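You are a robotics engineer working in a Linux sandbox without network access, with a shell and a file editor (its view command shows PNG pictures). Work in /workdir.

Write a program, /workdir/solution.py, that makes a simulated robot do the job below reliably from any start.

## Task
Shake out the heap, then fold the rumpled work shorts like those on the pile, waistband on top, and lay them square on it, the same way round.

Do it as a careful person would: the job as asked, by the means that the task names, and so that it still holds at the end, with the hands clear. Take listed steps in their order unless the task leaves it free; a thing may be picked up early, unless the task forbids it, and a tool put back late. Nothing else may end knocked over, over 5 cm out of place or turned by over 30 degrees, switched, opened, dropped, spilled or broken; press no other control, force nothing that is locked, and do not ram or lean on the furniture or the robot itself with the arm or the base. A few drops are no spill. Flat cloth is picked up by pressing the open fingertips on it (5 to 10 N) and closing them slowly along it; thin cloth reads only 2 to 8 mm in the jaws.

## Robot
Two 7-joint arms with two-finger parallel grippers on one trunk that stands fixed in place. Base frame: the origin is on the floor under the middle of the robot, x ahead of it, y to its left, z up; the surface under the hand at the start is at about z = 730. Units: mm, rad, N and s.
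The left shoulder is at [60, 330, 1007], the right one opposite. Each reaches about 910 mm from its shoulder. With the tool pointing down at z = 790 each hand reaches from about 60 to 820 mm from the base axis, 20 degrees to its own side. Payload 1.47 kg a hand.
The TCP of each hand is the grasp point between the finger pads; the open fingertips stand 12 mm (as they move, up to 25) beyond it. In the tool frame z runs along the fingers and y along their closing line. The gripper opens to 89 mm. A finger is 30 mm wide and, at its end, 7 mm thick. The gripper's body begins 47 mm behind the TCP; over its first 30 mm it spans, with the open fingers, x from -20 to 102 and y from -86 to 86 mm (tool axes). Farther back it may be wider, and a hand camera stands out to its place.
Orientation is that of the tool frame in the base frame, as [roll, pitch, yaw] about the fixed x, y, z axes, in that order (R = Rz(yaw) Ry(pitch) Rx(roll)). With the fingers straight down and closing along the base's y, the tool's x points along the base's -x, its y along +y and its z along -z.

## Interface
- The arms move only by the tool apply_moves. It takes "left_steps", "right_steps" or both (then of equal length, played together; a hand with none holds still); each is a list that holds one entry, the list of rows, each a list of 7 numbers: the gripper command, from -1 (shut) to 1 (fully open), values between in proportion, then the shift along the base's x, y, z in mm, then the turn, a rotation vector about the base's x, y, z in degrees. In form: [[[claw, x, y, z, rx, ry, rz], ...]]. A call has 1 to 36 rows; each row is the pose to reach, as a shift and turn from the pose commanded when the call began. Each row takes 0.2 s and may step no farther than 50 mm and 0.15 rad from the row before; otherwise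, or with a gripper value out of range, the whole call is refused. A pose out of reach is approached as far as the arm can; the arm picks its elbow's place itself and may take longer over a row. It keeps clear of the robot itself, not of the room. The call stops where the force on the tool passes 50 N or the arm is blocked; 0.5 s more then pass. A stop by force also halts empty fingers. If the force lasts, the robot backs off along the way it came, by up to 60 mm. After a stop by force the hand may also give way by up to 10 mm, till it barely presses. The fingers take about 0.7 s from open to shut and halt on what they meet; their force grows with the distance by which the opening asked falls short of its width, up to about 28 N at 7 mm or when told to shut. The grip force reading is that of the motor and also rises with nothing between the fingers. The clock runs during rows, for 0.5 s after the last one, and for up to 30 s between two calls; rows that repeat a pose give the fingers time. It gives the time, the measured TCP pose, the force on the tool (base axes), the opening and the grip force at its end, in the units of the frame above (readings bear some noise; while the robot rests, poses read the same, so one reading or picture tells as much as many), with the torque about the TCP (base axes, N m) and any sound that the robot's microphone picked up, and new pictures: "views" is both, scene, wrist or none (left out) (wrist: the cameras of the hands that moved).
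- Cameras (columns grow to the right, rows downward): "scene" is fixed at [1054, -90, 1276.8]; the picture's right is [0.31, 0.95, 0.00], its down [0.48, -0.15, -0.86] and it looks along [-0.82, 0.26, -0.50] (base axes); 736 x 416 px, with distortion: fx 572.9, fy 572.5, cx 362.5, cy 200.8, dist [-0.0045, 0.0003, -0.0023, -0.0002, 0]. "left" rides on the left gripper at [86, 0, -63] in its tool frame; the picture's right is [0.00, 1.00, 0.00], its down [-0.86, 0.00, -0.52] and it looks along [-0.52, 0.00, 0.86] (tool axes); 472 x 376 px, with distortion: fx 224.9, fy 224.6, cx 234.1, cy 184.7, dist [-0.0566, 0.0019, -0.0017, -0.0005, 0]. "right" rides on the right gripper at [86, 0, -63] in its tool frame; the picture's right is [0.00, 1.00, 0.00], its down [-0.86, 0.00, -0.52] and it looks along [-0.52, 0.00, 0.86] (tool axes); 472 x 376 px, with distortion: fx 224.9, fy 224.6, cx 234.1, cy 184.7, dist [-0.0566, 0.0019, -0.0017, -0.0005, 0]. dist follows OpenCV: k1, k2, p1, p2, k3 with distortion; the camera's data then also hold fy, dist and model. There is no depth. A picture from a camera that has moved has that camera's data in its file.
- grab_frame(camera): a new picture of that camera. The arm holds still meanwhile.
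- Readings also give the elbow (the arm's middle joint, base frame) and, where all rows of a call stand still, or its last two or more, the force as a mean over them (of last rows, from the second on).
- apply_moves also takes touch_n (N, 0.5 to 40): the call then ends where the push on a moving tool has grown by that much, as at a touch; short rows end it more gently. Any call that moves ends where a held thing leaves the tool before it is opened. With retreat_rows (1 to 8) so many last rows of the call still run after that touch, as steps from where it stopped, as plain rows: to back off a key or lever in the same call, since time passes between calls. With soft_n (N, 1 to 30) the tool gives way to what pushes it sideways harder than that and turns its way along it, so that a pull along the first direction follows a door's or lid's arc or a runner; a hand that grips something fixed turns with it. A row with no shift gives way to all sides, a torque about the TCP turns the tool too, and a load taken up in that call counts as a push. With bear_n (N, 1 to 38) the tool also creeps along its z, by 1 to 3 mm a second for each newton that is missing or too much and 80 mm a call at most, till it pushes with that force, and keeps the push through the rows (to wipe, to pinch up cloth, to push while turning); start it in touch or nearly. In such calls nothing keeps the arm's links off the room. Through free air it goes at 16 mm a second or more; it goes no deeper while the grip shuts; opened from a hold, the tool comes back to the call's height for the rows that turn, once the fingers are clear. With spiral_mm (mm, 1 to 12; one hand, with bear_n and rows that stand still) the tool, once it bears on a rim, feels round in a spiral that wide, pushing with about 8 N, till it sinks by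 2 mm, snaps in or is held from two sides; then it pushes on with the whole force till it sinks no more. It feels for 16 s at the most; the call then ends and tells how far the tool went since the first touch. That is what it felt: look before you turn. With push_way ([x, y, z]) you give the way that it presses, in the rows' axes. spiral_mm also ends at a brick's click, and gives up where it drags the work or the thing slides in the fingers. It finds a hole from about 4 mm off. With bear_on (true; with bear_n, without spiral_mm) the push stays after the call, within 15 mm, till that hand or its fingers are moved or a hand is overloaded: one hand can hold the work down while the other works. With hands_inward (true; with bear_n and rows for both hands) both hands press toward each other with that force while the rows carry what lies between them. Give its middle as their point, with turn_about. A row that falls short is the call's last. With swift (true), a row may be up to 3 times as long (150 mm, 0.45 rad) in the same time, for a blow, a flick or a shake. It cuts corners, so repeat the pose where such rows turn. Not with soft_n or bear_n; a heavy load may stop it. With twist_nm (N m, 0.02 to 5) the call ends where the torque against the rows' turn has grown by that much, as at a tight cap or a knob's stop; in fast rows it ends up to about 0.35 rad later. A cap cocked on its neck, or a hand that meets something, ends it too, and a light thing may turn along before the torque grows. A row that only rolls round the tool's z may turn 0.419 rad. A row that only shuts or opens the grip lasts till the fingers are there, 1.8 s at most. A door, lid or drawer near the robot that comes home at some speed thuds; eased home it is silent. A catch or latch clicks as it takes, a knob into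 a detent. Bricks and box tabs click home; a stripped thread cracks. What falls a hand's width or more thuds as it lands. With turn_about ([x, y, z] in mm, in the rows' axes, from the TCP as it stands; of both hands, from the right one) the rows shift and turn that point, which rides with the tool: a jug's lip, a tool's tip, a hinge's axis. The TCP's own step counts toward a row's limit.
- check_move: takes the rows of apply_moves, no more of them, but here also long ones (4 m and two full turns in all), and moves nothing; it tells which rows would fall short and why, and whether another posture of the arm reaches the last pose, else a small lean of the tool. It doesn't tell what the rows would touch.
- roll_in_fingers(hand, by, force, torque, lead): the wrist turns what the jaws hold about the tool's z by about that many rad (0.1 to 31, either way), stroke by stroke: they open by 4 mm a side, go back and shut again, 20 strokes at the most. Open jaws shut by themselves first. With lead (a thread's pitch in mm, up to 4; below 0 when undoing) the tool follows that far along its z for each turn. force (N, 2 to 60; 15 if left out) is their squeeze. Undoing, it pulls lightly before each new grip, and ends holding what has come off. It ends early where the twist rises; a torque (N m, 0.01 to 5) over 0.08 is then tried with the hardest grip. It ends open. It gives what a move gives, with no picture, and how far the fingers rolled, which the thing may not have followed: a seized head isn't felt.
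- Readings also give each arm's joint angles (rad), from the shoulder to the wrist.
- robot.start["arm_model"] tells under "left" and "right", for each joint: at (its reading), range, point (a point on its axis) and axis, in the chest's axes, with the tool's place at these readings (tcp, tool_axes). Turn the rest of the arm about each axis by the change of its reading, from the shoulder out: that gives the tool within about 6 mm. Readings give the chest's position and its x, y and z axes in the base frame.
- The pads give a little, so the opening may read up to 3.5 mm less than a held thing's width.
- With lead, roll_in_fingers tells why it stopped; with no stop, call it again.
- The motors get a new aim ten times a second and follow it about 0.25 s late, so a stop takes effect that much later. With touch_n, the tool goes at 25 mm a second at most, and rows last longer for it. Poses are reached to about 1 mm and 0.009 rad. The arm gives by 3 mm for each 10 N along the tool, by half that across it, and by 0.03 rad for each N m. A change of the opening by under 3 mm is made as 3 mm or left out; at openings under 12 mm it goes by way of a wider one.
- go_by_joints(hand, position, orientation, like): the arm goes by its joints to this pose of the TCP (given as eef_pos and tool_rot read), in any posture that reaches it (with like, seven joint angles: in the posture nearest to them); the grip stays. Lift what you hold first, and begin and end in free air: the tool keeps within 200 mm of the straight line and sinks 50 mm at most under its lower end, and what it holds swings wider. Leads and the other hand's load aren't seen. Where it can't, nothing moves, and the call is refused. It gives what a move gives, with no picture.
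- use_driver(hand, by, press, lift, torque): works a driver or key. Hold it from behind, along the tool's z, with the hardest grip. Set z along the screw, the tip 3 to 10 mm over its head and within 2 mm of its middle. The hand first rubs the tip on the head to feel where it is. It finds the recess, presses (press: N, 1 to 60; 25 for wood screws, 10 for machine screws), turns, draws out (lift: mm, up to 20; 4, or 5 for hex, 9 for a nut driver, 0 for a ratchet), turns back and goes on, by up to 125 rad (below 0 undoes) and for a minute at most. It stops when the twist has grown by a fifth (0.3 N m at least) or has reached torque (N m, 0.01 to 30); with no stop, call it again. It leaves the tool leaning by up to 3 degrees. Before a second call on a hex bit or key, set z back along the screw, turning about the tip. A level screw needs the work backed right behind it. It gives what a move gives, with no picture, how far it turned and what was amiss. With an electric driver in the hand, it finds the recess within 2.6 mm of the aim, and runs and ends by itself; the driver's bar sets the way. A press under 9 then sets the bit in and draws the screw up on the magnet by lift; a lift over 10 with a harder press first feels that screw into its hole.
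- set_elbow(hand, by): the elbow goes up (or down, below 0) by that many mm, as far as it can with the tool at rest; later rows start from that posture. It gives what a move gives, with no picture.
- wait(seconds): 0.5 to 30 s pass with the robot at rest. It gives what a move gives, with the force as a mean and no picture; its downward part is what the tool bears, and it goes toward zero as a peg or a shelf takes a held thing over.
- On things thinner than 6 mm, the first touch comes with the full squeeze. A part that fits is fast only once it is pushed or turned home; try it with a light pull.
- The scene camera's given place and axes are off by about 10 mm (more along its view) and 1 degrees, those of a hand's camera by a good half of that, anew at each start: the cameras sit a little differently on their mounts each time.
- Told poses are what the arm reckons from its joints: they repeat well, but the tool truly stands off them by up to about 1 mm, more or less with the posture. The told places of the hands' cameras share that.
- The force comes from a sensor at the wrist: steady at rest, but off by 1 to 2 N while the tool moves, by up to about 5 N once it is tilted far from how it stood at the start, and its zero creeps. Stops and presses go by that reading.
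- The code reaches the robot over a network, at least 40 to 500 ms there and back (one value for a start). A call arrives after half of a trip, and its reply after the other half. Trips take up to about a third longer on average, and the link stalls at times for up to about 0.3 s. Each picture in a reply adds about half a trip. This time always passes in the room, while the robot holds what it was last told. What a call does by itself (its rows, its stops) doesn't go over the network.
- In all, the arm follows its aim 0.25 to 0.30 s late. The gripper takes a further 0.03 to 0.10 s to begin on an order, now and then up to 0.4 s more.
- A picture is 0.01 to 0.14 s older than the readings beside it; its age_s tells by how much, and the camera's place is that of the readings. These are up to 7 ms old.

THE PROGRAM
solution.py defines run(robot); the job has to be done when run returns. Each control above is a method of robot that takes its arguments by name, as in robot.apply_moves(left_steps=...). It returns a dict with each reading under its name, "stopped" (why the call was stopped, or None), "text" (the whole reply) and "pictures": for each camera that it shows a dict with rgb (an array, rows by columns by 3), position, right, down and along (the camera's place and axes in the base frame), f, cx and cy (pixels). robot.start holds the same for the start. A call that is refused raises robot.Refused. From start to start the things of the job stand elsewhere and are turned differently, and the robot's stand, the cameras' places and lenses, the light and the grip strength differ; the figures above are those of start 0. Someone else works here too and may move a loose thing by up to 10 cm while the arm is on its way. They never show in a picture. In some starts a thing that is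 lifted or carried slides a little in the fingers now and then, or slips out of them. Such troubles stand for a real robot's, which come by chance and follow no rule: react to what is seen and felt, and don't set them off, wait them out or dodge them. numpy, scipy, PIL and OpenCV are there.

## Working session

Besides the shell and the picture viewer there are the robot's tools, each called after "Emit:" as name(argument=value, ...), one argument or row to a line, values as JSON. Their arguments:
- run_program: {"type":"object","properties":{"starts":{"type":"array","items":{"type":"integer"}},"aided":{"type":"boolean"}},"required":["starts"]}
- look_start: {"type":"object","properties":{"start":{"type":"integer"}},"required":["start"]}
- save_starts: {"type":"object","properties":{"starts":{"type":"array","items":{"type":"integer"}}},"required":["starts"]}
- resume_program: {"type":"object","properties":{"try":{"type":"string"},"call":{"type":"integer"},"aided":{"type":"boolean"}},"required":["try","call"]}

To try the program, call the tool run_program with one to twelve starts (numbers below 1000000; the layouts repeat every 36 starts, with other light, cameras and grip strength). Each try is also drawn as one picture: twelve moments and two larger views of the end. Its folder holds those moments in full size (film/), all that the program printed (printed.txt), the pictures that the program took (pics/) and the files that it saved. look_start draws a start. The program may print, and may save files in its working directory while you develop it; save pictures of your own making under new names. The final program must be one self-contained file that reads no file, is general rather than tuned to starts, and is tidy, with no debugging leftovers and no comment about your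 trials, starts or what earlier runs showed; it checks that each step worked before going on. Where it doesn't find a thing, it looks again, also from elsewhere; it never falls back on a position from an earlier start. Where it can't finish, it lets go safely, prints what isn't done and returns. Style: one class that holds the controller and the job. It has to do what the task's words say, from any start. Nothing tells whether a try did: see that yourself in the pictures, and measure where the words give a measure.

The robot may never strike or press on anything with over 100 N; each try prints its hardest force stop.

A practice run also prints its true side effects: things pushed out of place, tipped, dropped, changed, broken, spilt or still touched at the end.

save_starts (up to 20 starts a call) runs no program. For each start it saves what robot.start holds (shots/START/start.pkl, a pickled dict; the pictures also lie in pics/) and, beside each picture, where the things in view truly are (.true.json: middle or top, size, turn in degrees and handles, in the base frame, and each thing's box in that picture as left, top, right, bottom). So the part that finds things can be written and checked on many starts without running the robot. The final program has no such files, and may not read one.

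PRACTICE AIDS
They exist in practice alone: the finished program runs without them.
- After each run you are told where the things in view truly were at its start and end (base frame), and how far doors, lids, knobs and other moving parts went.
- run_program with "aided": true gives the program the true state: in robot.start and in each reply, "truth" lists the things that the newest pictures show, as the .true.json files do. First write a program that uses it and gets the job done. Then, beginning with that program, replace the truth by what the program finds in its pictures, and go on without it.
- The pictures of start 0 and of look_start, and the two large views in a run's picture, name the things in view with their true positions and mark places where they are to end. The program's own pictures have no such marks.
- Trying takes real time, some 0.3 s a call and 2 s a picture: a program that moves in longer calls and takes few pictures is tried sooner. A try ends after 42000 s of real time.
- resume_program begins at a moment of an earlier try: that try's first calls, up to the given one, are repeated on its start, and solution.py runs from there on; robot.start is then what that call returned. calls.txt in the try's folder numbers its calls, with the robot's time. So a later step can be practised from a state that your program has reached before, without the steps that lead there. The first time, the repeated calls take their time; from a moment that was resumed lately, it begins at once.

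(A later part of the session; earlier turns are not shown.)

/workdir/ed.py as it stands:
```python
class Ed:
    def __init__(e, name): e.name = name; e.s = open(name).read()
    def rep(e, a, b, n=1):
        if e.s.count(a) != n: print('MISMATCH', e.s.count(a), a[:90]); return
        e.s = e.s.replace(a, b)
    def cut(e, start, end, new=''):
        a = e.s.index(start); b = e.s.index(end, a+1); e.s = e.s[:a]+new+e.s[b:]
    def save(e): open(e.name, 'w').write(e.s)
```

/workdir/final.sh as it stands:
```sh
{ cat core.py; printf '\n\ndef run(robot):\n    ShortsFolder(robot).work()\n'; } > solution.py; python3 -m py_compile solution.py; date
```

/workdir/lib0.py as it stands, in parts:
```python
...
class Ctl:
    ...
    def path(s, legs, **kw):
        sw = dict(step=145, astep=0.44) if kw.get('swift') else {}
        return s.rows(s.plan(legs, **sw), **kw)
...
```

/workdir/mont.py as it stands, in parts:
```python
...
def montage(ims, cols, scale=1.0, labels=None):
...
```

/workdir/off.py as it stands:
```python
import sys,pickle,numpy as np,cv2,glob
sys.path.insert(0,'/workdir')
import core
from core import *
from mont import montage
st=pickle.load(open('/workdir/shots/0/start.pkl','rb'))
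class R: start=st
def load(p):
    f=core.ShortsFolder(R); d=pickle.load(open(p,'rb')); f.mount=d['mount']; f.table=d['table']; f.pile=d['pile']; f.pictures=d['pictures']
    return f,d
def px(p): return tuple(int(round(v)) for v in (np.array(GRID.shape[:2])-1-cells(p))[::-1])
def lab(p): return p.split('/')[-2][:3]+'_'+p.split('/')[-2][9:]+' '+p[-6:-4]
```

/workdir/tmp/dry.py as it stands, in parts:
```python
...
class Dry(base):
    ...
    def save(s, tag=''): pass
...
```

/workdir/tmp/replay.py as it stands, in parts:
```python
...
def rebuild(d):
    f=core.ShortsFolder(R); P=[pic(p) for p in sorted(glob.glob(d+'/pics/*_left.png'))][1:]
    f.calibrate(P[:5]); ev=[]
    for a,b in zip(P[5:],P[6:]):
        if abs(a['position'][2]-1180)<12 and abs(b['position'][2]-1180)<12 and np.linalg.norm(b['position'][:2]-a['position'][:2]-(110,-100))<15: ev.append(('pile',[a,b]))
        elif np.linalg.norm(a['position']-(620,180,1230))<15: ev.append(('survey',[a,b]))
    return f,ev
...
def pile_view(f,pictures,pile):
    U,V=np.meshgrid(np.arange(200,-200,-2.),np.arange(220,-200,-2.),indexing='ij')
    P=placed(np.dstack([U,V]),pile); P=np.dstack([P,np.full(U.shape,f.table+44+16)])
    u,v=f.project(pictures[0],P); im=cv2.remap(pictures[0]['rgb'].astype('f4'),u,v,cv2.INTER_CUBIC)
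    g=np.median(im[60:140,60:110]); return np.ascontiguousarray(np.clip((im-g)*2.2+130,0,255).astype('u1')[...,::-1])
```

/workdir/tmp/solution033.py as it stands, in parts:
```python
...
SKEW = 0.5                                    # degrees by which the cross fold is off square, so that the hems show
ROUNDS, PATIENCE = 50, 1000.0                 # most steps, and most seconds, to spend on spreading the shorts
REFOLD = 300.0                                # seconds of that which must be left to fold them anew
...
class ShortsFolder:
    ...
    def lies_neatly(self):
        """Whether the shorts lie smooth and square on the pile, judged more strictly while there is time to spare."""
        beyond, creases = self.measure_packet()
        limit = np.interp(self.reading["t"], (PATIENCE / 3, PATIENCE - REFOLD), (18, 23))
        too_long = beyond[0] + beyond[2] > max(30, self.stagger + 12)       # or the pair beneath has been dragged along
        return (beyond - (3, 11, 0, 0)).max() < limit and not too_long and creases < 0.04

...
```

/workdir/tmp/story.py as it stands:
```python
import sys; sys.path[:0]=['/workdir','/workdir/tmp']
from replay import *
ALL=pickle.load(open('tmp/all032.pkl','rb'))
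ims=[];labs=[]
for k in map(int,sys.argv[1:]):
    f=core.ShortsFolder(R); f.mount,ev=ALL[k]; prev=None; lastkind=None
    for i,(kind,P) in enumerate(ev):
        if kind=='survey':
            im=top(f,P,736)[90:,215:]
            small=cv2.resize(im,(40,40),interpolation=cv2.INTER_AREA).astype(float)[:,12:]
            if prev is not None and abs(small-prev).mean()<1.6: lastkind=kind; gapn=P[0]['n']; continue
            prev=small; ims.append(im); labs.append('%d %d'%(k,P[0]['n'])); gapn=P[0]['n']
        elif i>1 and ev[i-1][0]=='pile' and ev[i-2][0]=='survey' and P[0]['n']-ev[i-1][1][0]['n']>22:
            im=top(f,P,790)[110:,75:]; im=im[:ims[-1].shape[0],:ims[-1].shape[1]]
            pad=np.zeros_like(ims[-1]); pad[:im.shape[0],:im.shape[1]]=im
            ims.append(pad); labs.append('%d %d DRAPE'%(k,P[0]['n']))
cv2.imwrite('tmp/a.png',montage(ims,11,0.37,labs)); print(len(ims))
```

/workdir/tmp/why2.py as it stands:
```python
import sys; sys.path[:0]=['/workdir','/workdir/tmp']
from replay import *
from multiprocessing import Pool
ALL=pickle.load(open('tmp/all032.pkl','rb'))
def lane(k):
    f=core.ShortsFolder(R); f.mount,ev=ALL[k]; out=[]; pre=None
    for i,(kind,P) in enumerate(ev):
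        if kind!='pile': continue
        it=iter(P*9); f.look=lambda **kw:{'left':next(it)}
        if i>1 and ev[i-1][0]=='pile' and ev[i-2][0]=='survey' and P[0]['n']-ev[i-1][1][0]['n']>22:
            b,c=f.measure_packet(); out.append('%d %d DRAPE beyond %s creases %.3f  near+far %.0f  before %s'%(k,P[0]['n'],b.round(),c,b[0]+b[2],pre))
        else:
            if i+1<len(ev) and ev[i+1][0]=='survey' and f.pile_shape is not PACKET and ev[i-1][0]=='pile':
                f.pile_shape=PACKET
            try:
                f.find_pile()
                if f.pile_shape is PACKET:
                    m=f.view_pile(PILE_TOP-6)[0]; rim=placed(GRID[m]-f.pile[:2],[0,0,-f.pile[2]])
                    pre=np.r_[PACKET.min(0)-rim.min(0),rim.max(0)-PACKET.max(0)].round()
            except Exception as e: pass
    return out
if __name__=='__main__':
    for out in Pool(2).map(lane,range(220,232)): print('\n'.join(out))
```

Emit:
run_program(
  starts=[232,233,234,235,236,237,238,239,240,241,242,243],
  aided=false,
)

```text
start 232: the program ran to its end; ended at 575 s after 213 calls; force stops 0; side effects: none; picture: runs/033_start232/film.png
truly, at the start (base frame, mm): blue work shorts middle [545.0, 196.0, 763.0], its own corners (two of the hem, then the upper outer ends) [[596.0, 187.0, 731.0], [591.0, 305.0, 731.0], [482.0, 318.0, 733.0], [456.0, 169.0, 733.0]], the middle of its top edge [528.0, 274.0, 731.0], 18% lying open; folded blue work shorts middle [555.0, 700.0, 766.0], turned -89.0 degrees
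truly, at the end (base frame, mm): blue work shorts middle [537.0, 727.0, 784.0], its own corners (two of the hem, then the upper outer ends) [[609.0, 551.0, 785.0], [587.0, 585.0, 782.0], [683.0, 714.0, 794.0], [678.0, 682.0, 794.0]], the middle of its top edge [677.0, 848.0, 775.0], 31% lying open; folded blue work shorts middle [550.0, 699.0, 766.0], turned -89.0 degrees; folded blue work shorts middle [542.0, 696.0, 750.0], turned -92.0 degrees; clothes board middle [553.0, 704.0, 736.0], turned -90.0 degrees

start 233: the program ran to its end; ended at 387 s after 143 calls; force stops 0; side effects: none; picture: runs/033_start233/film.png
truly, at the start (base frame, mm): blue work shorts middle [534.0, 217.0, 763.0], its own corners (two of the hem, then the upper outer ends) [[511.0, 264.0, 731.0], [502.0, 151.0, 731.0], [501.0, 157.0, 761.0], [477.0, 222.0, 732.0]], the middle of its top edge [554.0, 129.0, 782.0], 20% lying open; folded blue work shorts middle [535.0, 708.0, 766.0], turned -101.0 degrees; clothes board middle [540.0, 712.0, 736.0], turned -102.0 degrees; folded blue work shorts middle [532.0, 717.0, 750.0], turned -104.0 degrees
truly, at the end (base frame, mm): blue work shorts middle [521.0, 731.0, 784.0], its own corners (two of the hem, then the upper outer ends) [[542.0, 555.0, 792.0], [531.0, 579.0, 775.0], [665.0, 672.0, 794.0], [662.0, 658.0, 780.0]], the middle of its top edge [693.0, 830.0, 775.0], 32% lying open; folded blue work shorts middle [531.0, 703.0, 766.0], turned -101.0 degrees; folded blue work shorts middle [528.0, 712.0, 750.0], turned -103.0 degrees; clothes board middle [535.0, 707.0, 736.0], turned -102.0 degrees

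start 234: the program ran to its end; ended at 812 s after 314 calls; force stops 0; side effects: none; picture: runs/033_start234/film.png
truly, at the start (base frame, mm): blue work shorts middle [534.0, 217.0, 763.0], its own corners (two of the hem, then the upper outer ends) [[511.0, 264.0, 731.0], [502.0, 151.0, 731.0], [501.0, 157.0, 761.0], [477.0, 222.0, 732.0]], the middle of its top edge [554.0, 129.0, 782.0], 20% lying open; folded blue work shorts middle [502.0, 653.0, 766.0], turned -83.0 degrees
truly, at the end (base frame, mm): blue work shorts middle [490.0, 681.0, 785.0], its own corners (two of the hem, then the upper outer ends) [[552.0, 517.0, 778.0], [581.0, 518.0, 793.0], [633.0, 651.0, 781.0], [629.0, 681.0, 790.0]], the middle of its top edge [600.0, 833.0, 775.0], 30% lying open; folded blue work shorts middle [500.0, 654.0, 766.0], turned -83.0 degrees; folded blue work shorts middle [493.0, 656.0, 750.0], turned -85.0 degrees; clothes board middle [503.0, 659.0, 736.0], turned -84.0 degrees

start 235: the program ran to its end; ended at 1041 s after 379 calls; force stops 2, the hardest at 69 N; side effects: none; picture: runs/033_start235/film.png
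truly, at the start (base frame, mm): blue work shorts middle [534.0, 217.0, 763.0], its own corners (two of the hem, then the upper outer ends) [[511.0, 264.0, 731.0], [502.0, 151.0, 731.0], [501.0, 157.0, 761.0], [477.0, 222.0, 732.0]], the middle of its top edge [554.0, 129.0, 782.0], 20% lying open; folded blue work shorts middle [510.0, 682.0, 766.0], turned -94.0 degrees; clothes board middle [514.0, 687.0, 736.0], turned -95.0 degrees; folded blue work shorts middle [502.0, 687.0, 750.0], turned -97.0 degrees
truly, at the end (base frame, mm): blue work shorts middle [491.0, 207.0, 737.0], its own corners (two of the hem, then the upper outer ends) [[260.0, -49.0, 742.0], [282.0, 479.0, 764.0], [724.0, 365.0, 740.0], [670.0, 10.0, 735.0]], the middle of its top edge [711.0, 182.0, 735.0], 68% lying open; folded blue work shorts middle [510.0, 682.0, 766.0], turned -94.0 degrees; folded blue work shorts middle [502.0, 687.0, 750.0], turned -97.0 degrees; clothes board middle [514.0, 687.0, 736.0], turned -95.0 degrees
Not done: the shorts could not be folded neatly

start 236: the program ran to its end; ended at 639 s after 224 calls; force stops 0; side effects: none; picture: runs/033_start236/film.png
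truly, at the start (base frame, mm): blue work shorts middle [534.0, 217.0, 763.0], its own corners (two of the hem, then the upper outer ends) [[511.0, 264.0, 731.0], [502.0, 151.0, 731.0], [501.0, 157.0, 761.0], [477.0, 222.0, 732.0]], the middle of its top edge [554.0, 129.0, 782.0], 20% lying open; folded blue work shorts middle [582.0, 619.0, 766.0], turned -102.0 degrees; folded blue work shorts middle [580.0, 629.0, 750.0], turned -104.0 degrees; clothes board middle [587.0, 623.0, 736.0], turned -103.0 degrees
truly, at the end (base frame, mm): blue work shorts middle [573.0, 636.0, 786.0], its own corners (two of the hem, then the upper outer ends) [[574.0, 478.0, 775.0], [603.0, 459.0, 777.0], [694.0, 547.0, 776.0], [697.0, 603.0, 806.0]], the middle of its top edge [729.0, 730.0, 775.0], 31% lying open; folded blue work shorts middle [576.0, 618.0, 766.0], turned -101.0 degrees; folded blue work shorts middle [573.0, 627.0, 750.0], turned -104.0 degrees; clothes board middle [581.0, 622.0, 736.0], turned -102.0 degrees

start 237: the program ran to its end; ended at 911 s after 358 calls; force stops 0; side effects: none; picture: runs/033_start237/film.png
truly, at the start (base frame, mm): blue work shorts middle [545.0, 196.0, 763.0], its own corners (two of the hem, then the upper outer ends) [[596.0, 187.0, 731.0], [591.0, 305.0, 731.0], [482.0, 318.0, 733.0], [456.0, 169.0, 733.0]], the middle of its top edge [528.0, 274.0, 731.0], 18% lying open; folded blue work shorts middle [495.0, 619.0, 766.0], turned -90.0 degrees; folded blue work shorts middle [487.0, 617.0, 750.0], turned -93.0 degrees; clothes board middle [499.0, 624.0, 736.0], turned -91.0 degrees
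truly, at the end (base frame, mm): blue work shorts middle [463.0, 633.0, 784.0], its own corners (two of the hem, then the upper outer ends) [[479.0, 467.0, 775.0], [513.0, 451.0, 779.0], [608.0, 574.0, 772.0], [615.0, 614.0, 785.0]], the middle of its top edge [612.0, 759.0, 775.0], 32% lying open; folded blue work shorts middle [479.0, 617.0, 766.0], turned -92.0 degrees; folded blue work shorts middle [470.0, 617.0, 750.0], turned -94.0 degrees; clothes board middle [483.0, 622.0, 736.0], turned -93.0 degrees

start 238: the program ran to its end; ended at 410 s after 159 calls; force stops 0; side effects: none; picture: runs/033_start238/film.png
truly, at the start (base frame, mm): blue work shorts middle [545.0, 196.0, 763.0], its own corners (two of the hem, then the upper outer ends) [[596.0, 187.0, 731.0], [591.0, 305.0, 731.0], [482.0, 318.0, 733.0], [456.0, 169.0, 733.0]], the middle of its top edge [528.0, 274.0, 731.0], 18% lying open; folded blue work shorts middle [598.0, 629.0, 766.0], turned -86.0 degrees; folded blue work shorts middle [591.0, 629.0, 750.0], turned -88.0 degrees; clothes board middle [602.0, 634.0, 736.0], turned -87.0 degrees
truly, at the end (base frame, mm): blue work shorts middle [576.0, 656.0, 784.0], its own corners (two of the hem, then the upper outer ends) [[662.0, 494.0, 789.0], [631.0, 512.0, 781.0], [726.0, 645.0, 801.0], [726.0, 628.0, 783.0]], the middle of its top edge [706.0, 807.0, 780.0], 31% lying open; folded blue work shorts middle [593.0, 632.0, 766.0], turned -86.0 degrees; folded blue work shorts middle [586.0, 632.0, 750.0], turned -88.0 degrees; clothes board middle [597.0, 637.0, 736.0], turned -87.0 degrees

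start 239: the program ran to its end; ended at 516 s after 202 calls; force stops 0; side effects: none; picture: runs/033_start239/film.png
truly, at the start (base frame, mm): blue work shorts middle [545.0, 224.0, 763.0], its own corners (two of the hem, then the upper outer ends) [[494.0, 233.0, 731.0], [499.0, 115.0, 731.0], [608.0, 102.0, 733.0], [634.0, 251.0, 733.0]], the middle of its top edge [562.0, 147.0, 731.0], 18% lying open; folded blue work shorts middle [521.0, 667.0, 766.0], turned -104.0 degrees; folded blue work shorts middle [520.0, 678.0, 750.0], turned -106.0 degrees; clothes board middle [526.0, 672.0, 736.0], turned -105.0 degrees
truly, at the end (base frame, mm): blue work shorts middle [507.0, 680.0, 784.0], its own corners (two of the hem, then the upper outer ends) [[500.0, 529.0, 776.0], [505.0, 491.0, 776.0], [625.0, 593.0, 775.0], [642.0, 614.0, 792.0]], the middle of its top edge [678.0, 763.0, 774.0], 31% lying open; folded blue work shorts middle [513.0, 665.0, 766.0], turned -104.0 degrees; folded blue work shorts middle [513.0, 676.0, 750.0], turned -107.0 degrees; clothes board middle [518.0, 669.0, 736.0], turned -106.0 degrees

start 240: the program ran to its end; ended at 430 s after 168 calls; force stops 0; side effects: none; picture: runs/033_start240/film.png
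truly, at the start (base frame, mm): blue work shorts middle [545.0, 196.0, 763.0], its own corners (two of the hem, then the upper outer ends) [[596.0, 187.0, 731.0], [591.0, 305.0, 731.0], [482.0, 318.0, 733.0], [456.0, 169.0, 733.0]], the middle of its top edge [528.0, 273.0, 731.0], 18% lying open; folded blue work shorts middle [578.0, 674.0, 766.0], turned -71.0 degrees; folded blue work shorts middle [566.0, 684.0, 750.0], turned -74.0 degrees; clothes board middle [580.0, 681.0, 736.0], turned -72.0 degrees
truly, at the end (base frame, mm): blue work shorts middle [549.0, 672.0, 785.0], its own corners (two of the hem, then the upper outer ends) [[653.0, 534.0, 801.0], [627.0, 533.0, 781.0], [686.0, 701.0, 800.0], [705.0, 668.0, 785.0]], the middle of its top edge [665.0, 839.0, 780.0], 32% lying open; folded blue work shorts middle [564.0, 672.0, 766.0], turned -70.0 degrees; folded blue work shorts middle [551.0, 682.0, 750.0], turned -73.0 degrees; clothes board middle [565.0, 678.0, 736.0], turned -72.0 degrees

start 241: the program ran to its end; ended at 412 s after 160 calls; force stops 0; side effects: none; picture: runs/033_start241/film.png
truly, at the start (base frame, mm): blue work shorts middle [533.0, 217.0, 763.0], its own corners (two of the hem, then the upper outer ends) [[511.0, 264.0, 731.0], [502.0, 151.0, 731.0], [501.0, 158.0, 761.0], [476.0, 222.0, 732.0]], the middle of its top edge [554.0, 130.0, 782.0], 20% lying open; folded blue work shorts middle [577.0, 614.0, 766.0], turned -106.0 degrees; folded blue work shorts middle [579.0, 626.0, 750.0], turned -109.0 degrees; clothes board middle [583.0, 618.0, 736.0], turned -107.0 degrees
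truly, at the end (base frame, mm): blue work shorts middle [565.0, 641.0, 784.0], its own corners (two of the hem, then the upper outer ends) [[580.0, 470.0, 783.0], [552.0, 489.0, 783.0], [703.0, 572.0, 795.0], [687.0, 566.0, 782.0]], the middle of its top edge [741.0, 720.0, 774.0], 32% lying open; folded blue work shorts middle [573.0, 616.0, 766.0], turned -105.0 degrees; folded blue work shorts middle [573.0, 628.0, 750.0], turned -108.0 degrees; clothes board middle [578.0, 620.0, 736.0], turned -106.0 degrees

start 242: the program ran to its end; ended at 807 s after 295 calls; force stops 0; side effects: none; picture: runs/033_start242/film.png
truly, at the start (base frame, mm): blue work shorts middle [534.0, 217.0, 763.0], its own corners (two of the hem, then the upper outer ends) [[511.0, 264.0, 731.0], [502.0, 151.0, 731.0], [501.0, 157.0, 761.0], [477.0, 222.0, 732.0]], the middle of its top edge [554.0, 129.0, 782.0], 20% lying open; folded blue work shorts middle [566.0, 588.0, 766.0], turned -77.0 degrees; folded blue work shorts middle [560.0, 594.0, 750.0], turned -80.0 degrees; clothes board middle [569.0, 594.0, 736.0], turned -78.0 degrees
truly, at the end (base frame, mm): blue work shorts middle [538.0, 612.0, 784.0], its own corners (two of the hem, then the upper outer ends) [[619.0, 454.0, 776.0], [598.0, 481.0, 776.0], [673.0, 631.0, 807.0], [690.0, 599.0, 778.0]], the middle of its top edge [655.0, 768.0, 775.0], 32% lying open; folded blue work shorts middle [557.0, 595.0, 766.0], turned -76.0 degrees; folded blue work shorts middle [551.0, 601.0, 750.0], turned -79.0 degrees; clothes board middle [560.0, 601.0, 736.0], turned -78.0 degrees

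start 243: the program ran to its end; ended at 855 s after 342 calls; force stops 0; side effects: none; picture: runs/033_start243/film.png
truly, at the start (base frame, mm): blue work shorts middle [545.0, 196.0, 763.0], its own corners (two of the hem, then the upper outer ends) [[596.0, 187.0, 731.0], [591.0, 305.0, 731.0], [482.0, 318.0, 733.0], [456.0, 169.0, 733.0]], the middle of its top edge [528.0, 273.0, 731.0], 18% lying open; folded blue work shorts middle [569.0, 637.0, 766.0], turned -102.0 degrees; folded blue work shorts middle [567.0, 647.0, 750.0], turned -105.0 degrees; clothes board middle [574.0, 641.0, 736.0], turned -104.0 degrees
truly, at the end (base frame, mm): blue work shorts middle [551.0, 652.0, 784.0], its own corners (two of the hem, then the upper outer ends) [[555.0, 463.0, 779.0], [542.0, 479.0, 766.0], [692.0, 601.0, 804.0], [683.0, 592.0, 786.0]], the middle of its top edge [726.0, 755.0, 777.0], 32% lying open; folded blue work shorts middle [563.0, 636.0, 766.0], turned -101.0 degrees; folded blue work shorts middle [561.0, 646.0, 750.0], turned -104.0 degrees; clothes board middle [568.0, 641.0, 736.0], turned -103.0 degrees
```

```bash
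cd /workdir && cmp solution.py tmp/solution033.py && cat > tmp/res033.py <<'EOF'
R={232:([537,727],[[609,551,785],[587,585,782],[683,714,794],[678,682,794],[677,848,775]],(550,699,-89),(542,696,-92)),
233:([521,731],[[542,555,792],[531,579,775],[665,672,794],[662,658,780],[693,830,775]],(531,703,-101),(528,712,-103)),
234:([490,681],[[552,517,778],[581,518,793],[633,651,781],[629,681,790],[600,833,775]],(500,654,-83),(493,656,-85)),
236:([573,636],[[574,478,775],[603,459,777],[694,547,776],[697,603,806],[729,730,775]],(576,618,-101),(573,627,-104)),
237:([463,633],[[479,467,775],[513,451,779],[608,574,772],[615,614,785],[612,759,775]],(479,617,-92),(470,617,-94)),
238:([576,656],[[662,494,789],[631,512,781],[726,645,801],[726,628,783],[706,807,780]],(593,632,-86),(586,632,-88)),
239:([507,680],[[500,529,776],[505,491,776],[625,593,775],[642,614,792],[678,763,774]],(513,665,-104),(513,676,-107)),
240:([549,672],[[653,534,801],[627,533,781],[686,701,800],[705,668,785],[665,839,780]],(564,672,-70),(551,682,-73)),
241:([565,641],[[580,470,783],[552,489,783],[703,572,795],[687,566,782],[741,720,774]],(573,616,-105),(573,628,-108)),
242:([538,612],[[619,454,776],[598,481,776],[673,631,807],[690,599,778],[655,768,775]],(557,595,-76),(551,601,-79)),
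243:([551,652],[[555,463,779],[542,479,766],[692,601,804],[683,592,786],[726,755,777]],(563,636,-101),(561,646,-104))}
EOF
sed -n '/^if __name__/,$p' tmp/res032.py >> tmp/res033.py; python3 tmp/res033.py; for k in $(seq 232 243); do echo "$k: $(cat runs/033_start$k/printed.txt | tr '\n' ' ')"; done; grep -n -i "force\|stopped" runs/033_start235/calls.txt | head -20
```

```text
232 mid [-13.  28.] H [  56. -149.] [  35. -115.] W [133.  13.] [128. -19.] neck [130. 147.] z [11  8 20 20  1] | right out -9 far out -6 lower [-8. -3.]
233 mid [-15.  26.] H [  39. -143.] [  24. -122.] W [137.  -5.] [137. -19.] neck [135. 156.] z [18  1 20  6  1] | right out -15 far out -2 lower [-5.  8.]
234 mid [-7. 28.] H [  35. -142.] [  64. -145.] W [132. -19.] [131.  11.] neck [121. 165.] z [ 4 19  7 16  1] | right out -14 far out -7 lower [-7.  3.]
236 mid [-6. 17.] H [  25. -138.] [  57. -151.] W [129. -47.] [122.   8.] neck [129. 139.] z [ 1  3  2 32  1] | right out -8 far out -10 lower [-5.  8.]
237 mid [-17.  15.] H [   5. -150.] [  40. -165.] W [130. -38.] [136.   2.] neck [128. 147.] z [ 1  5 -2 11  1] | right out 6 far out -3 lower [-9. -0.]
238 mid [-15.  25.] H [  59. -142.] [  30. -122.] W [134.   4.] [132. -13.] neck [125. 167.] z [15  7 27  9  6] | right out -16 far out -5 lower [-7.  0.]
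239 mid [-9. 13.] H [  20. -135.] [  34. -171.] W [126. -43.] [138. -18.] neck [136. 135.] z [ 2  2  1 18  0] | right out 12 far out -1 lower [-3. 11.]
240 mid [-14.   5.] H [  36. -160.] [  12. -152.] W [125. -14.] [131. -52.] neck [152. 122.] z [27  7 26 11  6] | right out 2 far out 13 lower [-9. 14.]
241 mid [-14.  22.] H [  45. -139.] [  13. -128.] W [137.  -9.] [123. -19.] neck [135. 144.] z [ 9  9 21  8  0] | right out -19 far out -2 lower [-3. 12.]
242 mid [-14.  21.] H [  26. -152.] [  12. -121.] W [121.   7.] [130. -28.] neck [137. 144.] z [ 2  2 33  4  1] | right out -7 far out -2 lower [-4.  7.]
243 mid [-15.  13.] H [  25. -171.] [   9. -158.] W [133. -10.] [126. -20.] neck [137. 148.] z [ 5 -8 30 12  3] | right out 13 far out -2 lower [-4.  9.]
232: 
233: 
234: 
235: Not done: the shorts could not be folded neatly 
236: 
237: 
238: 
239: 
240: 
241: 
242: 
243: 
```

```bash
cd /workdir && cat > tmp/all033.py <<'EOF'
import sys; sys.path[:0]=['/workdir','/workdir/tmp']
from replay import *
from multiprocessing import Pool
def one(k):
    f,ev=rebuild('runs/033_start%d'%k); return k,(f.mount,ev)
if __name__=='__main__':
    pickle.dump(dict(Pool(2).map(one,range(232,244))),open('tmp/all033.pkl','wb'))
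EOF
time timeout 400 python3 tmp/all033.py && sed 's/all032/all033/; s/range(220,232)/range(232,244)/' tmp/why2.py > tmp/why2b.py && timeout 150 python3 tmp/why2b.py; ls runs/033_start232/film | head -20
```

```text
232 239 DRAPE beyond [ 4.  7. -1.  9.] creases 0.014  near+far 4  before [2. 0. 2. 2.]
233 160 DRAPE beyond [ 9.  3. 10. 11.] creases 0.010  near+far 19  before [ 2. -1.  3.  2.]
234 347 DRAPE beyond [-4. -1.  7. 17.] creases 0.011  near+far 3  before [ 2. -0.  3.  2.]

236 252 DRAPE beyond [ 5. 10. 15.  3.] creases 0.014  near+far 19  before [2. 0. 3. 2.]
237 401 DRAPE beyond [ 9. 20.  6.  3.] creases 0.016  near+far 15  before [2. 0. 2. 2.]
238 178 DRAPE beyond [ 4.  0.  3. 13.] creases 0.020  near+far 8  before [ 2. -0.  3.  2.]
239 234 DRAPE beyond [ 4. 24.  6.  3.] creases 0.010  near+far 10  before [1. 0. 3. 2.]
240 181 DRAPE beyond [12. 25. 14. -7.] creases 0.022  near+far 26  before [ 1. -1.  2.  2.]
241 179 DRAPE beyond [4. 2. 5. 4.] creases 0.012  near+far 9  before [2. 0. 3. 1.]
242 320 DRAPE beyond [ 6. 10.  5.  3.] creases 0.011  near+far 11  before [2. 1. 3. 2.]
243 376 DRAPE beyond [ 8. 31.  6.  0.] creases 0.011  near+far 14  before [ 3. -0.  2.  2.]
00_0s.png
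01_27s.png
02_50s.png
03_77s.png
04_108s.png
05_145s.png
06_190s.png
07_240s.png
08_299s.png
09_377s.png
10_468s.png
11_575s.png
real	0m8.178s
user	0m12.964s
sys	0m1.601s
```

```bash
cd /workdir && cat > tmp/fin033.py <<'EOF'
import sys; sys.path[:0]=['/workdir','/workdir/tmp']
from replay import *
from res033 import R as T
ALL=pickle.load(open('tmp/all033.pkl','rb')); ims=[];labs=[]
for k,(c,P,topp,low) in T.items():
    f=core.ShortsFolder(R); f.mount,ev=ALL[k]
    pics=[p for kind,p in ev if kind=='pile'][-1]
    pile=np.array([topp[0],topp[1],topp[2]+90.]); im=cv2.resize(pile_view(f,pics,pile),None,fx=2,fy=2,interpolation=cv2.INTER_CUBIC)
    cv2.rectangle(im,(int(220-158.5),200-139),(int(220+158.5),200+139),(0,255,0),1)
    ims.append(im); labs.append(str(k))
cv2.imwrite('tmp/b.png',montage(ims,4,1.0,labs))
EOF
python3 tmp/fin033.py; sed 's/all032/all033/' tmp/story.py > tmp/story2.py; python3 tmp/story2.py 235; head -5 runs/033_start235/calls.txt; wc -l runs/033_start235/calls.txt; ls runs/033_start235
```

```text
20
1 1.3 s apply_moves
2 6.7 s apply_moves
3 8.8 s go_by_joints
4 11.1 s apply_moves
5 14.5 s apply_moves
377 runs/033_start235/calls.txt
calls.txt
film
film.png
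pics
printed.txt
solution.py
```

View /workdir/tmp/b.png

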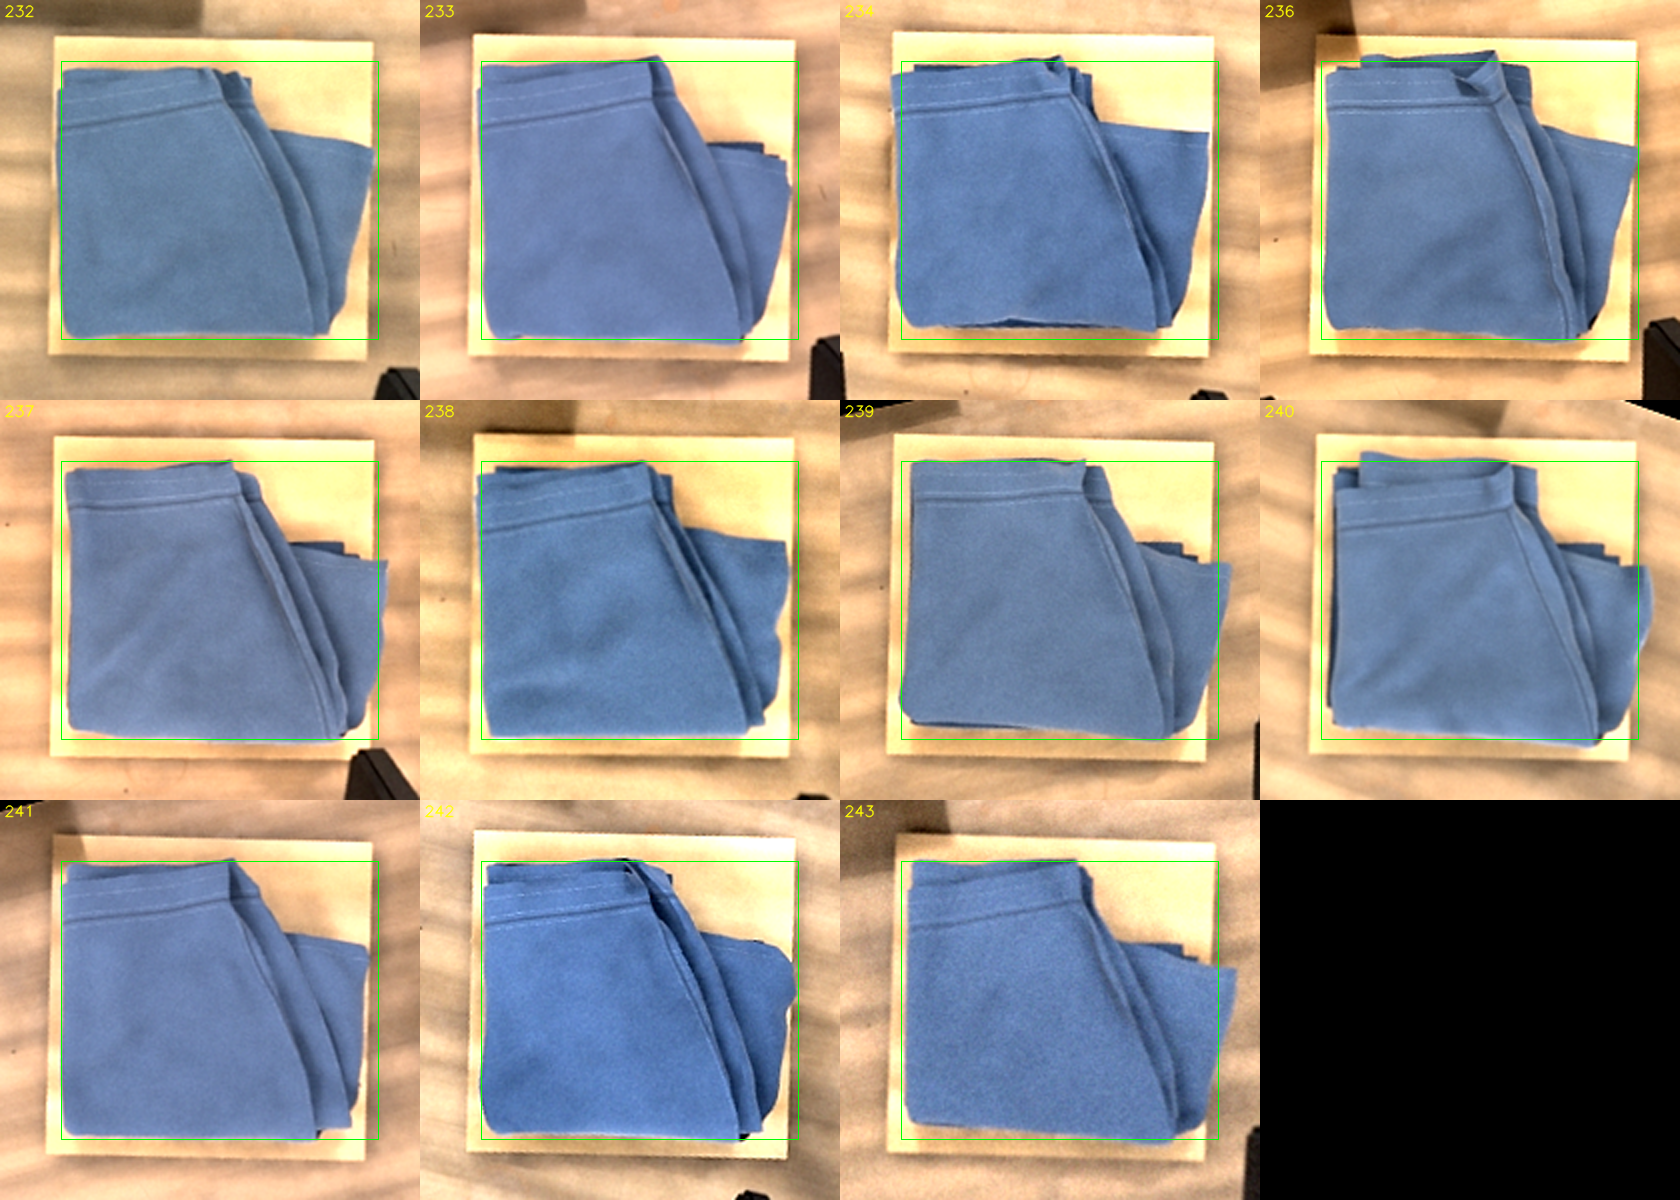

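View /workdir/tmp/a.png

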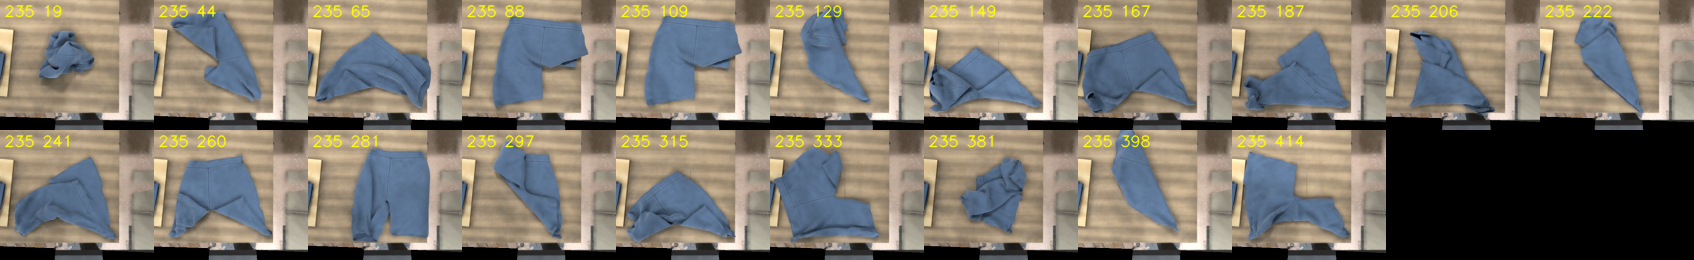

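```bash
cd /workdir && python3 - <<'EOF'
import glob,json
d='runs/033_start235'
print(sorted(p.split('/')[-1] for p in glob.glob(d+'/pics/*.png'))[-24:])
p=sorted(glob.glob(d+'/pics/*.json'))[-1]; print(list(json.load(open(p)).keys()))
EOF
awk '{print $4}' runs/033_start235/calls.txt | sort | uniq -c; sed -n '288,345p' runs/033_start235/calls.txt | awk '{printf "%s:%s%s ", $1,$2,($4=="apply_moves"?"":"["$4"]")}'; echo; python3 tmp/story2.py 232 234 236 237 239 242 243
```

```text
['222_left.png', '223_left.png', '241_left.png', '242_left.png', '260_left.png', '261_left.png', '281_left.png', '282_left.png', '297_left.png', '298_left.png', '315_left.png', '316_left.png', '333_left.png', '334_left.png', '353_left.png', '354_left.png', '366_left.png', '367_left.png', '381_left.png', '382_left.png', '398_left.png', '399_left.png', '414_left.png', '415_left.png']
['position', 'right', 'down', 'along', 'f', 'cx', 'cy', 'fy', 'dist', 'model', 'age_s']
    371 apply_moves
      6 go_by_joints
288:821.0 289:823.1 290:827.8 291:829.0 292:831.0 293:833.6 294:834.5 295:837.1 296:839.4 297:841.1 298:842.8 299:844.3 300:845.3 301:846.8 302:849.1[go_by_joints] 303:851.6 304:853.2 305:856.6 306:857.7 307:859.2 308:862.4 309:863.3 310:865.4 311:866.9 312:867.8 313:869.1 314:871.5 315:872.5 316:875.7 317:876.7 318:877.8 319:878.9 320:879.8 321:880.9 322:884.0 323:885.0 324:887.1 325:889.4 326:890.5 327:894.5 328:896.6 329:898.8 330:902.7[go_by_joints] 331:906.5 332:907.8 333:909.3 334:910.9 335:918.8 336:919.7 337:924.4 338:928.2 339:935.1 340:936.9 341:938.4 342:939.3 343:940.3 344:943.8 345:946.1 
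107
```

View /workdir/runs/033_start235/film.png

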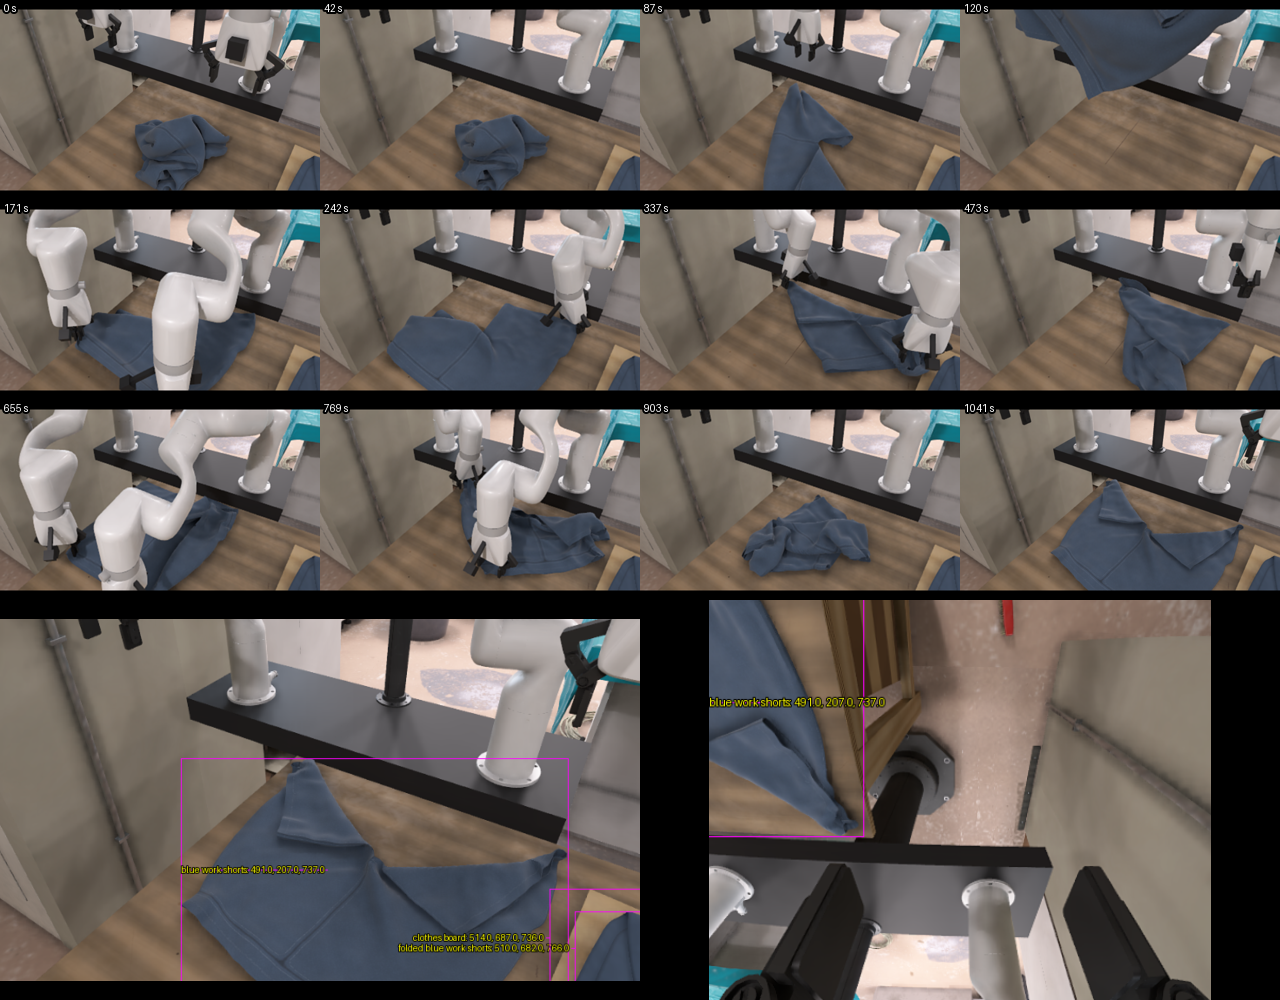

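View /workdir/tmp/a.png

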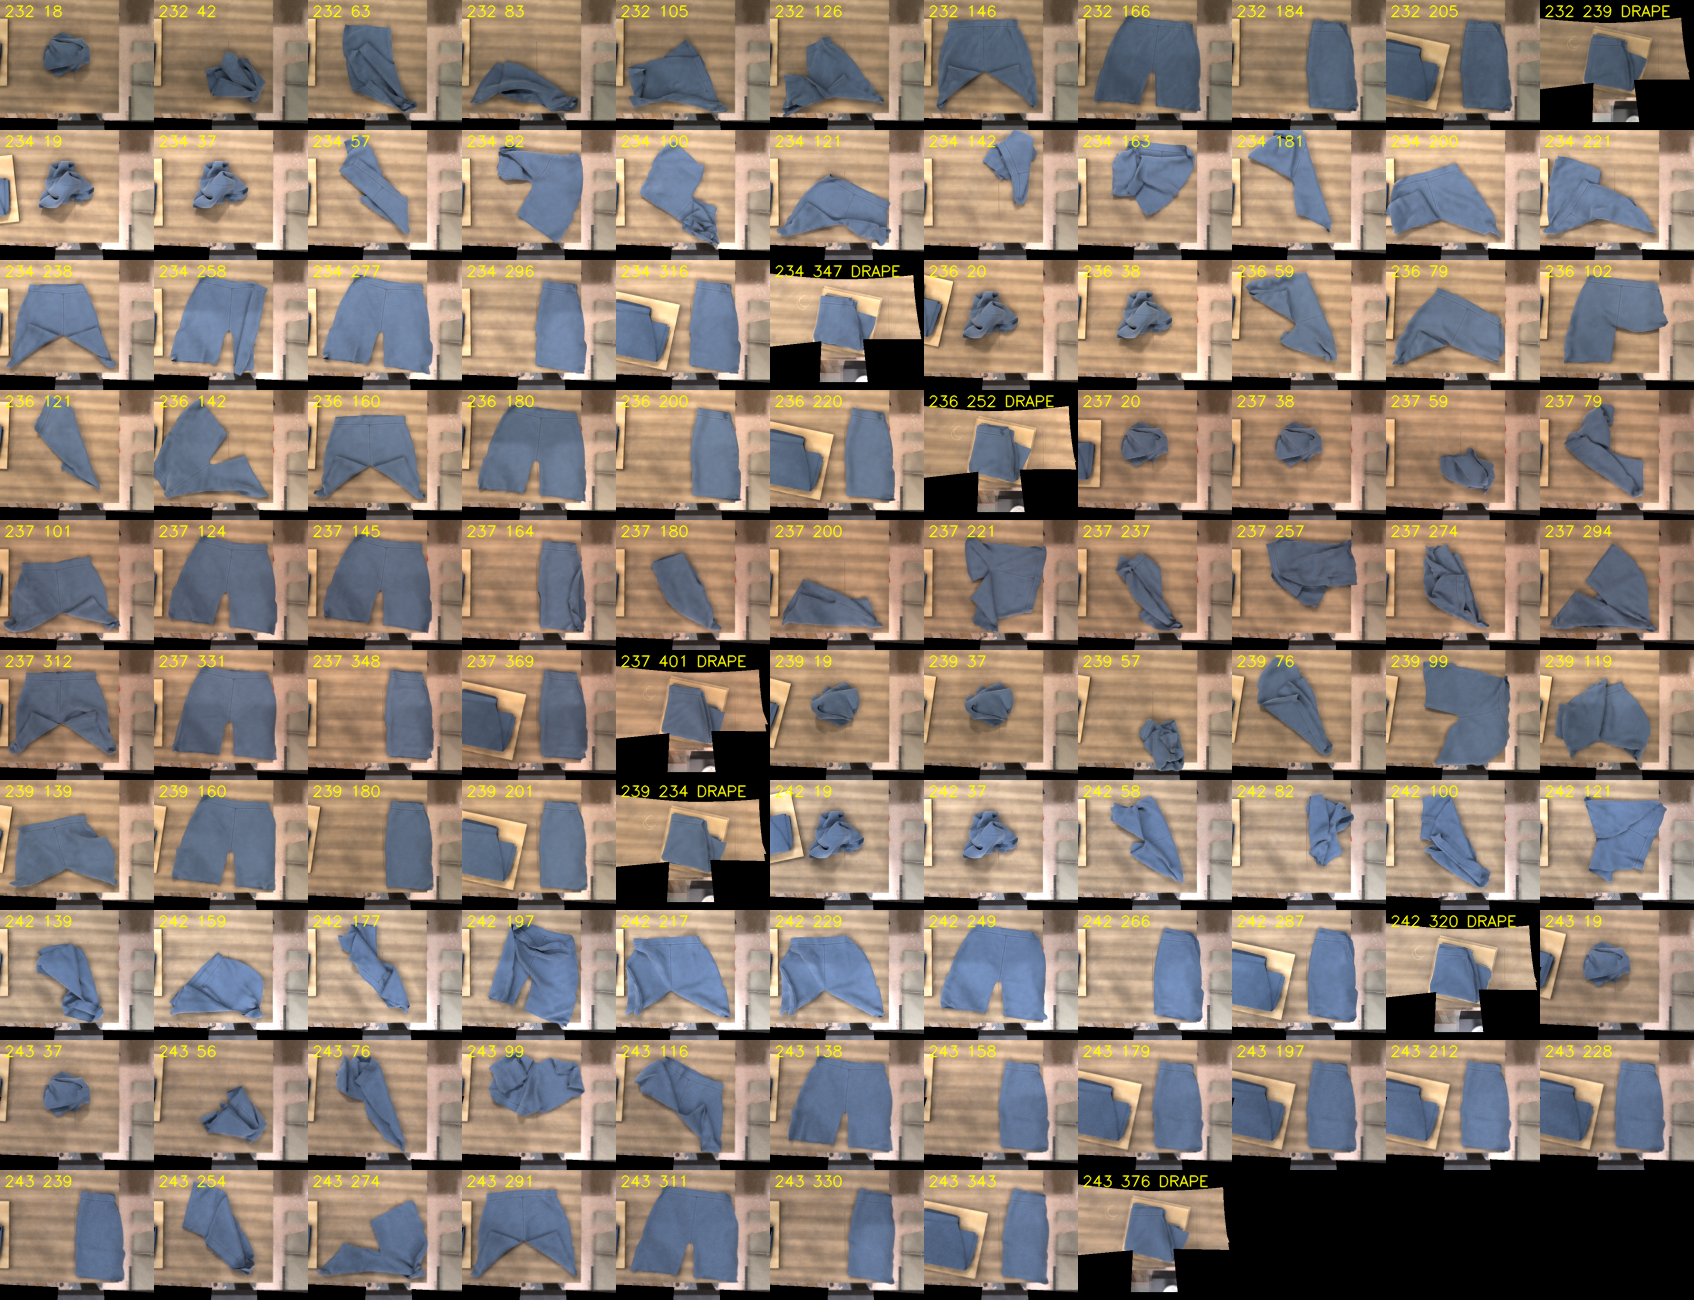

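```bash
cd /workdir && cat > tmp/e34.py <<'EOF'
import sys; sys.path.insert(0,'/workdir')
from ed import Ed
e=Ed('core.py')
e.rep('ROUNDS, PATIENCE = 50, 1000.0','ROUNDS, PATIENCE = 50, 1600.0')
e.rep('(PATIENCE / 3, PATIENCE - REFOLD), (18, 23))','(333, 700), (18, 23))')
e.rep('judged more strictly while there is time to spare.','judged a little less strictly as time passes.')
e.save()
EOF
python3 tmp/e34.py && sh final.sh && diff tmp/solution033.py solution.py; timeout 250 python3 tmp/dry.py 028_start48 029_start61 2>&1 | tail -6; grep -n "open(\|pickle\|truth\|import \|print(" solution.py; tail -4 solution.py
```

```text
26c26
< ROUNDS, PATIENCE = 50, 1000.0                 # most steps, and most seconds, to spend on spreading the shorts
---
> ROUNDS, PATIENCE = 50, 1600.0                 # most steps, and most seconds, to spend on spreading the shorts
1119c1119
<         """Whether the shorts lie smooth and square on the pile, judged more strictly while there is time to spare."""
---
>         """Whether the shorts lie smooth and square on the pile, judged a little less strictly as time passes."""
1121c1121
<         limit = np.interp(self.reading["t"], (PATIENCE / 3, PATIENCE - REFOLD), (18, 23))
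---
>         limit = np.interp(self.reading["t"], (333, 700), (18, 23))
['begun', 'one', 'tips', 'tips', 'waist', 'tips', 'waist', 'halved', 'take'] 158 331
['begun', 'one', 'tips', 'tips', 'waist', 'tips', 'waist', 'halved', 'take'] 158 331
Not done: the shorts could not be folded neatly
['begun', 'one', 'tips', 'tips', 'missed', 'waist', 'missed', 'band', 'waist', 'halved', 'take', 'missed', 'one'] 170 353
['begun', 'one', 'tips', 'tips', 'waist', 'halved', 'take'] 128 270
2:import cv2
3:import numpy as np
4:from scipy import ndimage
5:from scipy.optimize import least_squares
6:from scipy.spatial.transform import Rotation
1214:                print("Not done:", trouble)


def run(robot):
    ShortsFolder(robot).work()
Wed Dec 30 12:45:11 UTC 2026
```

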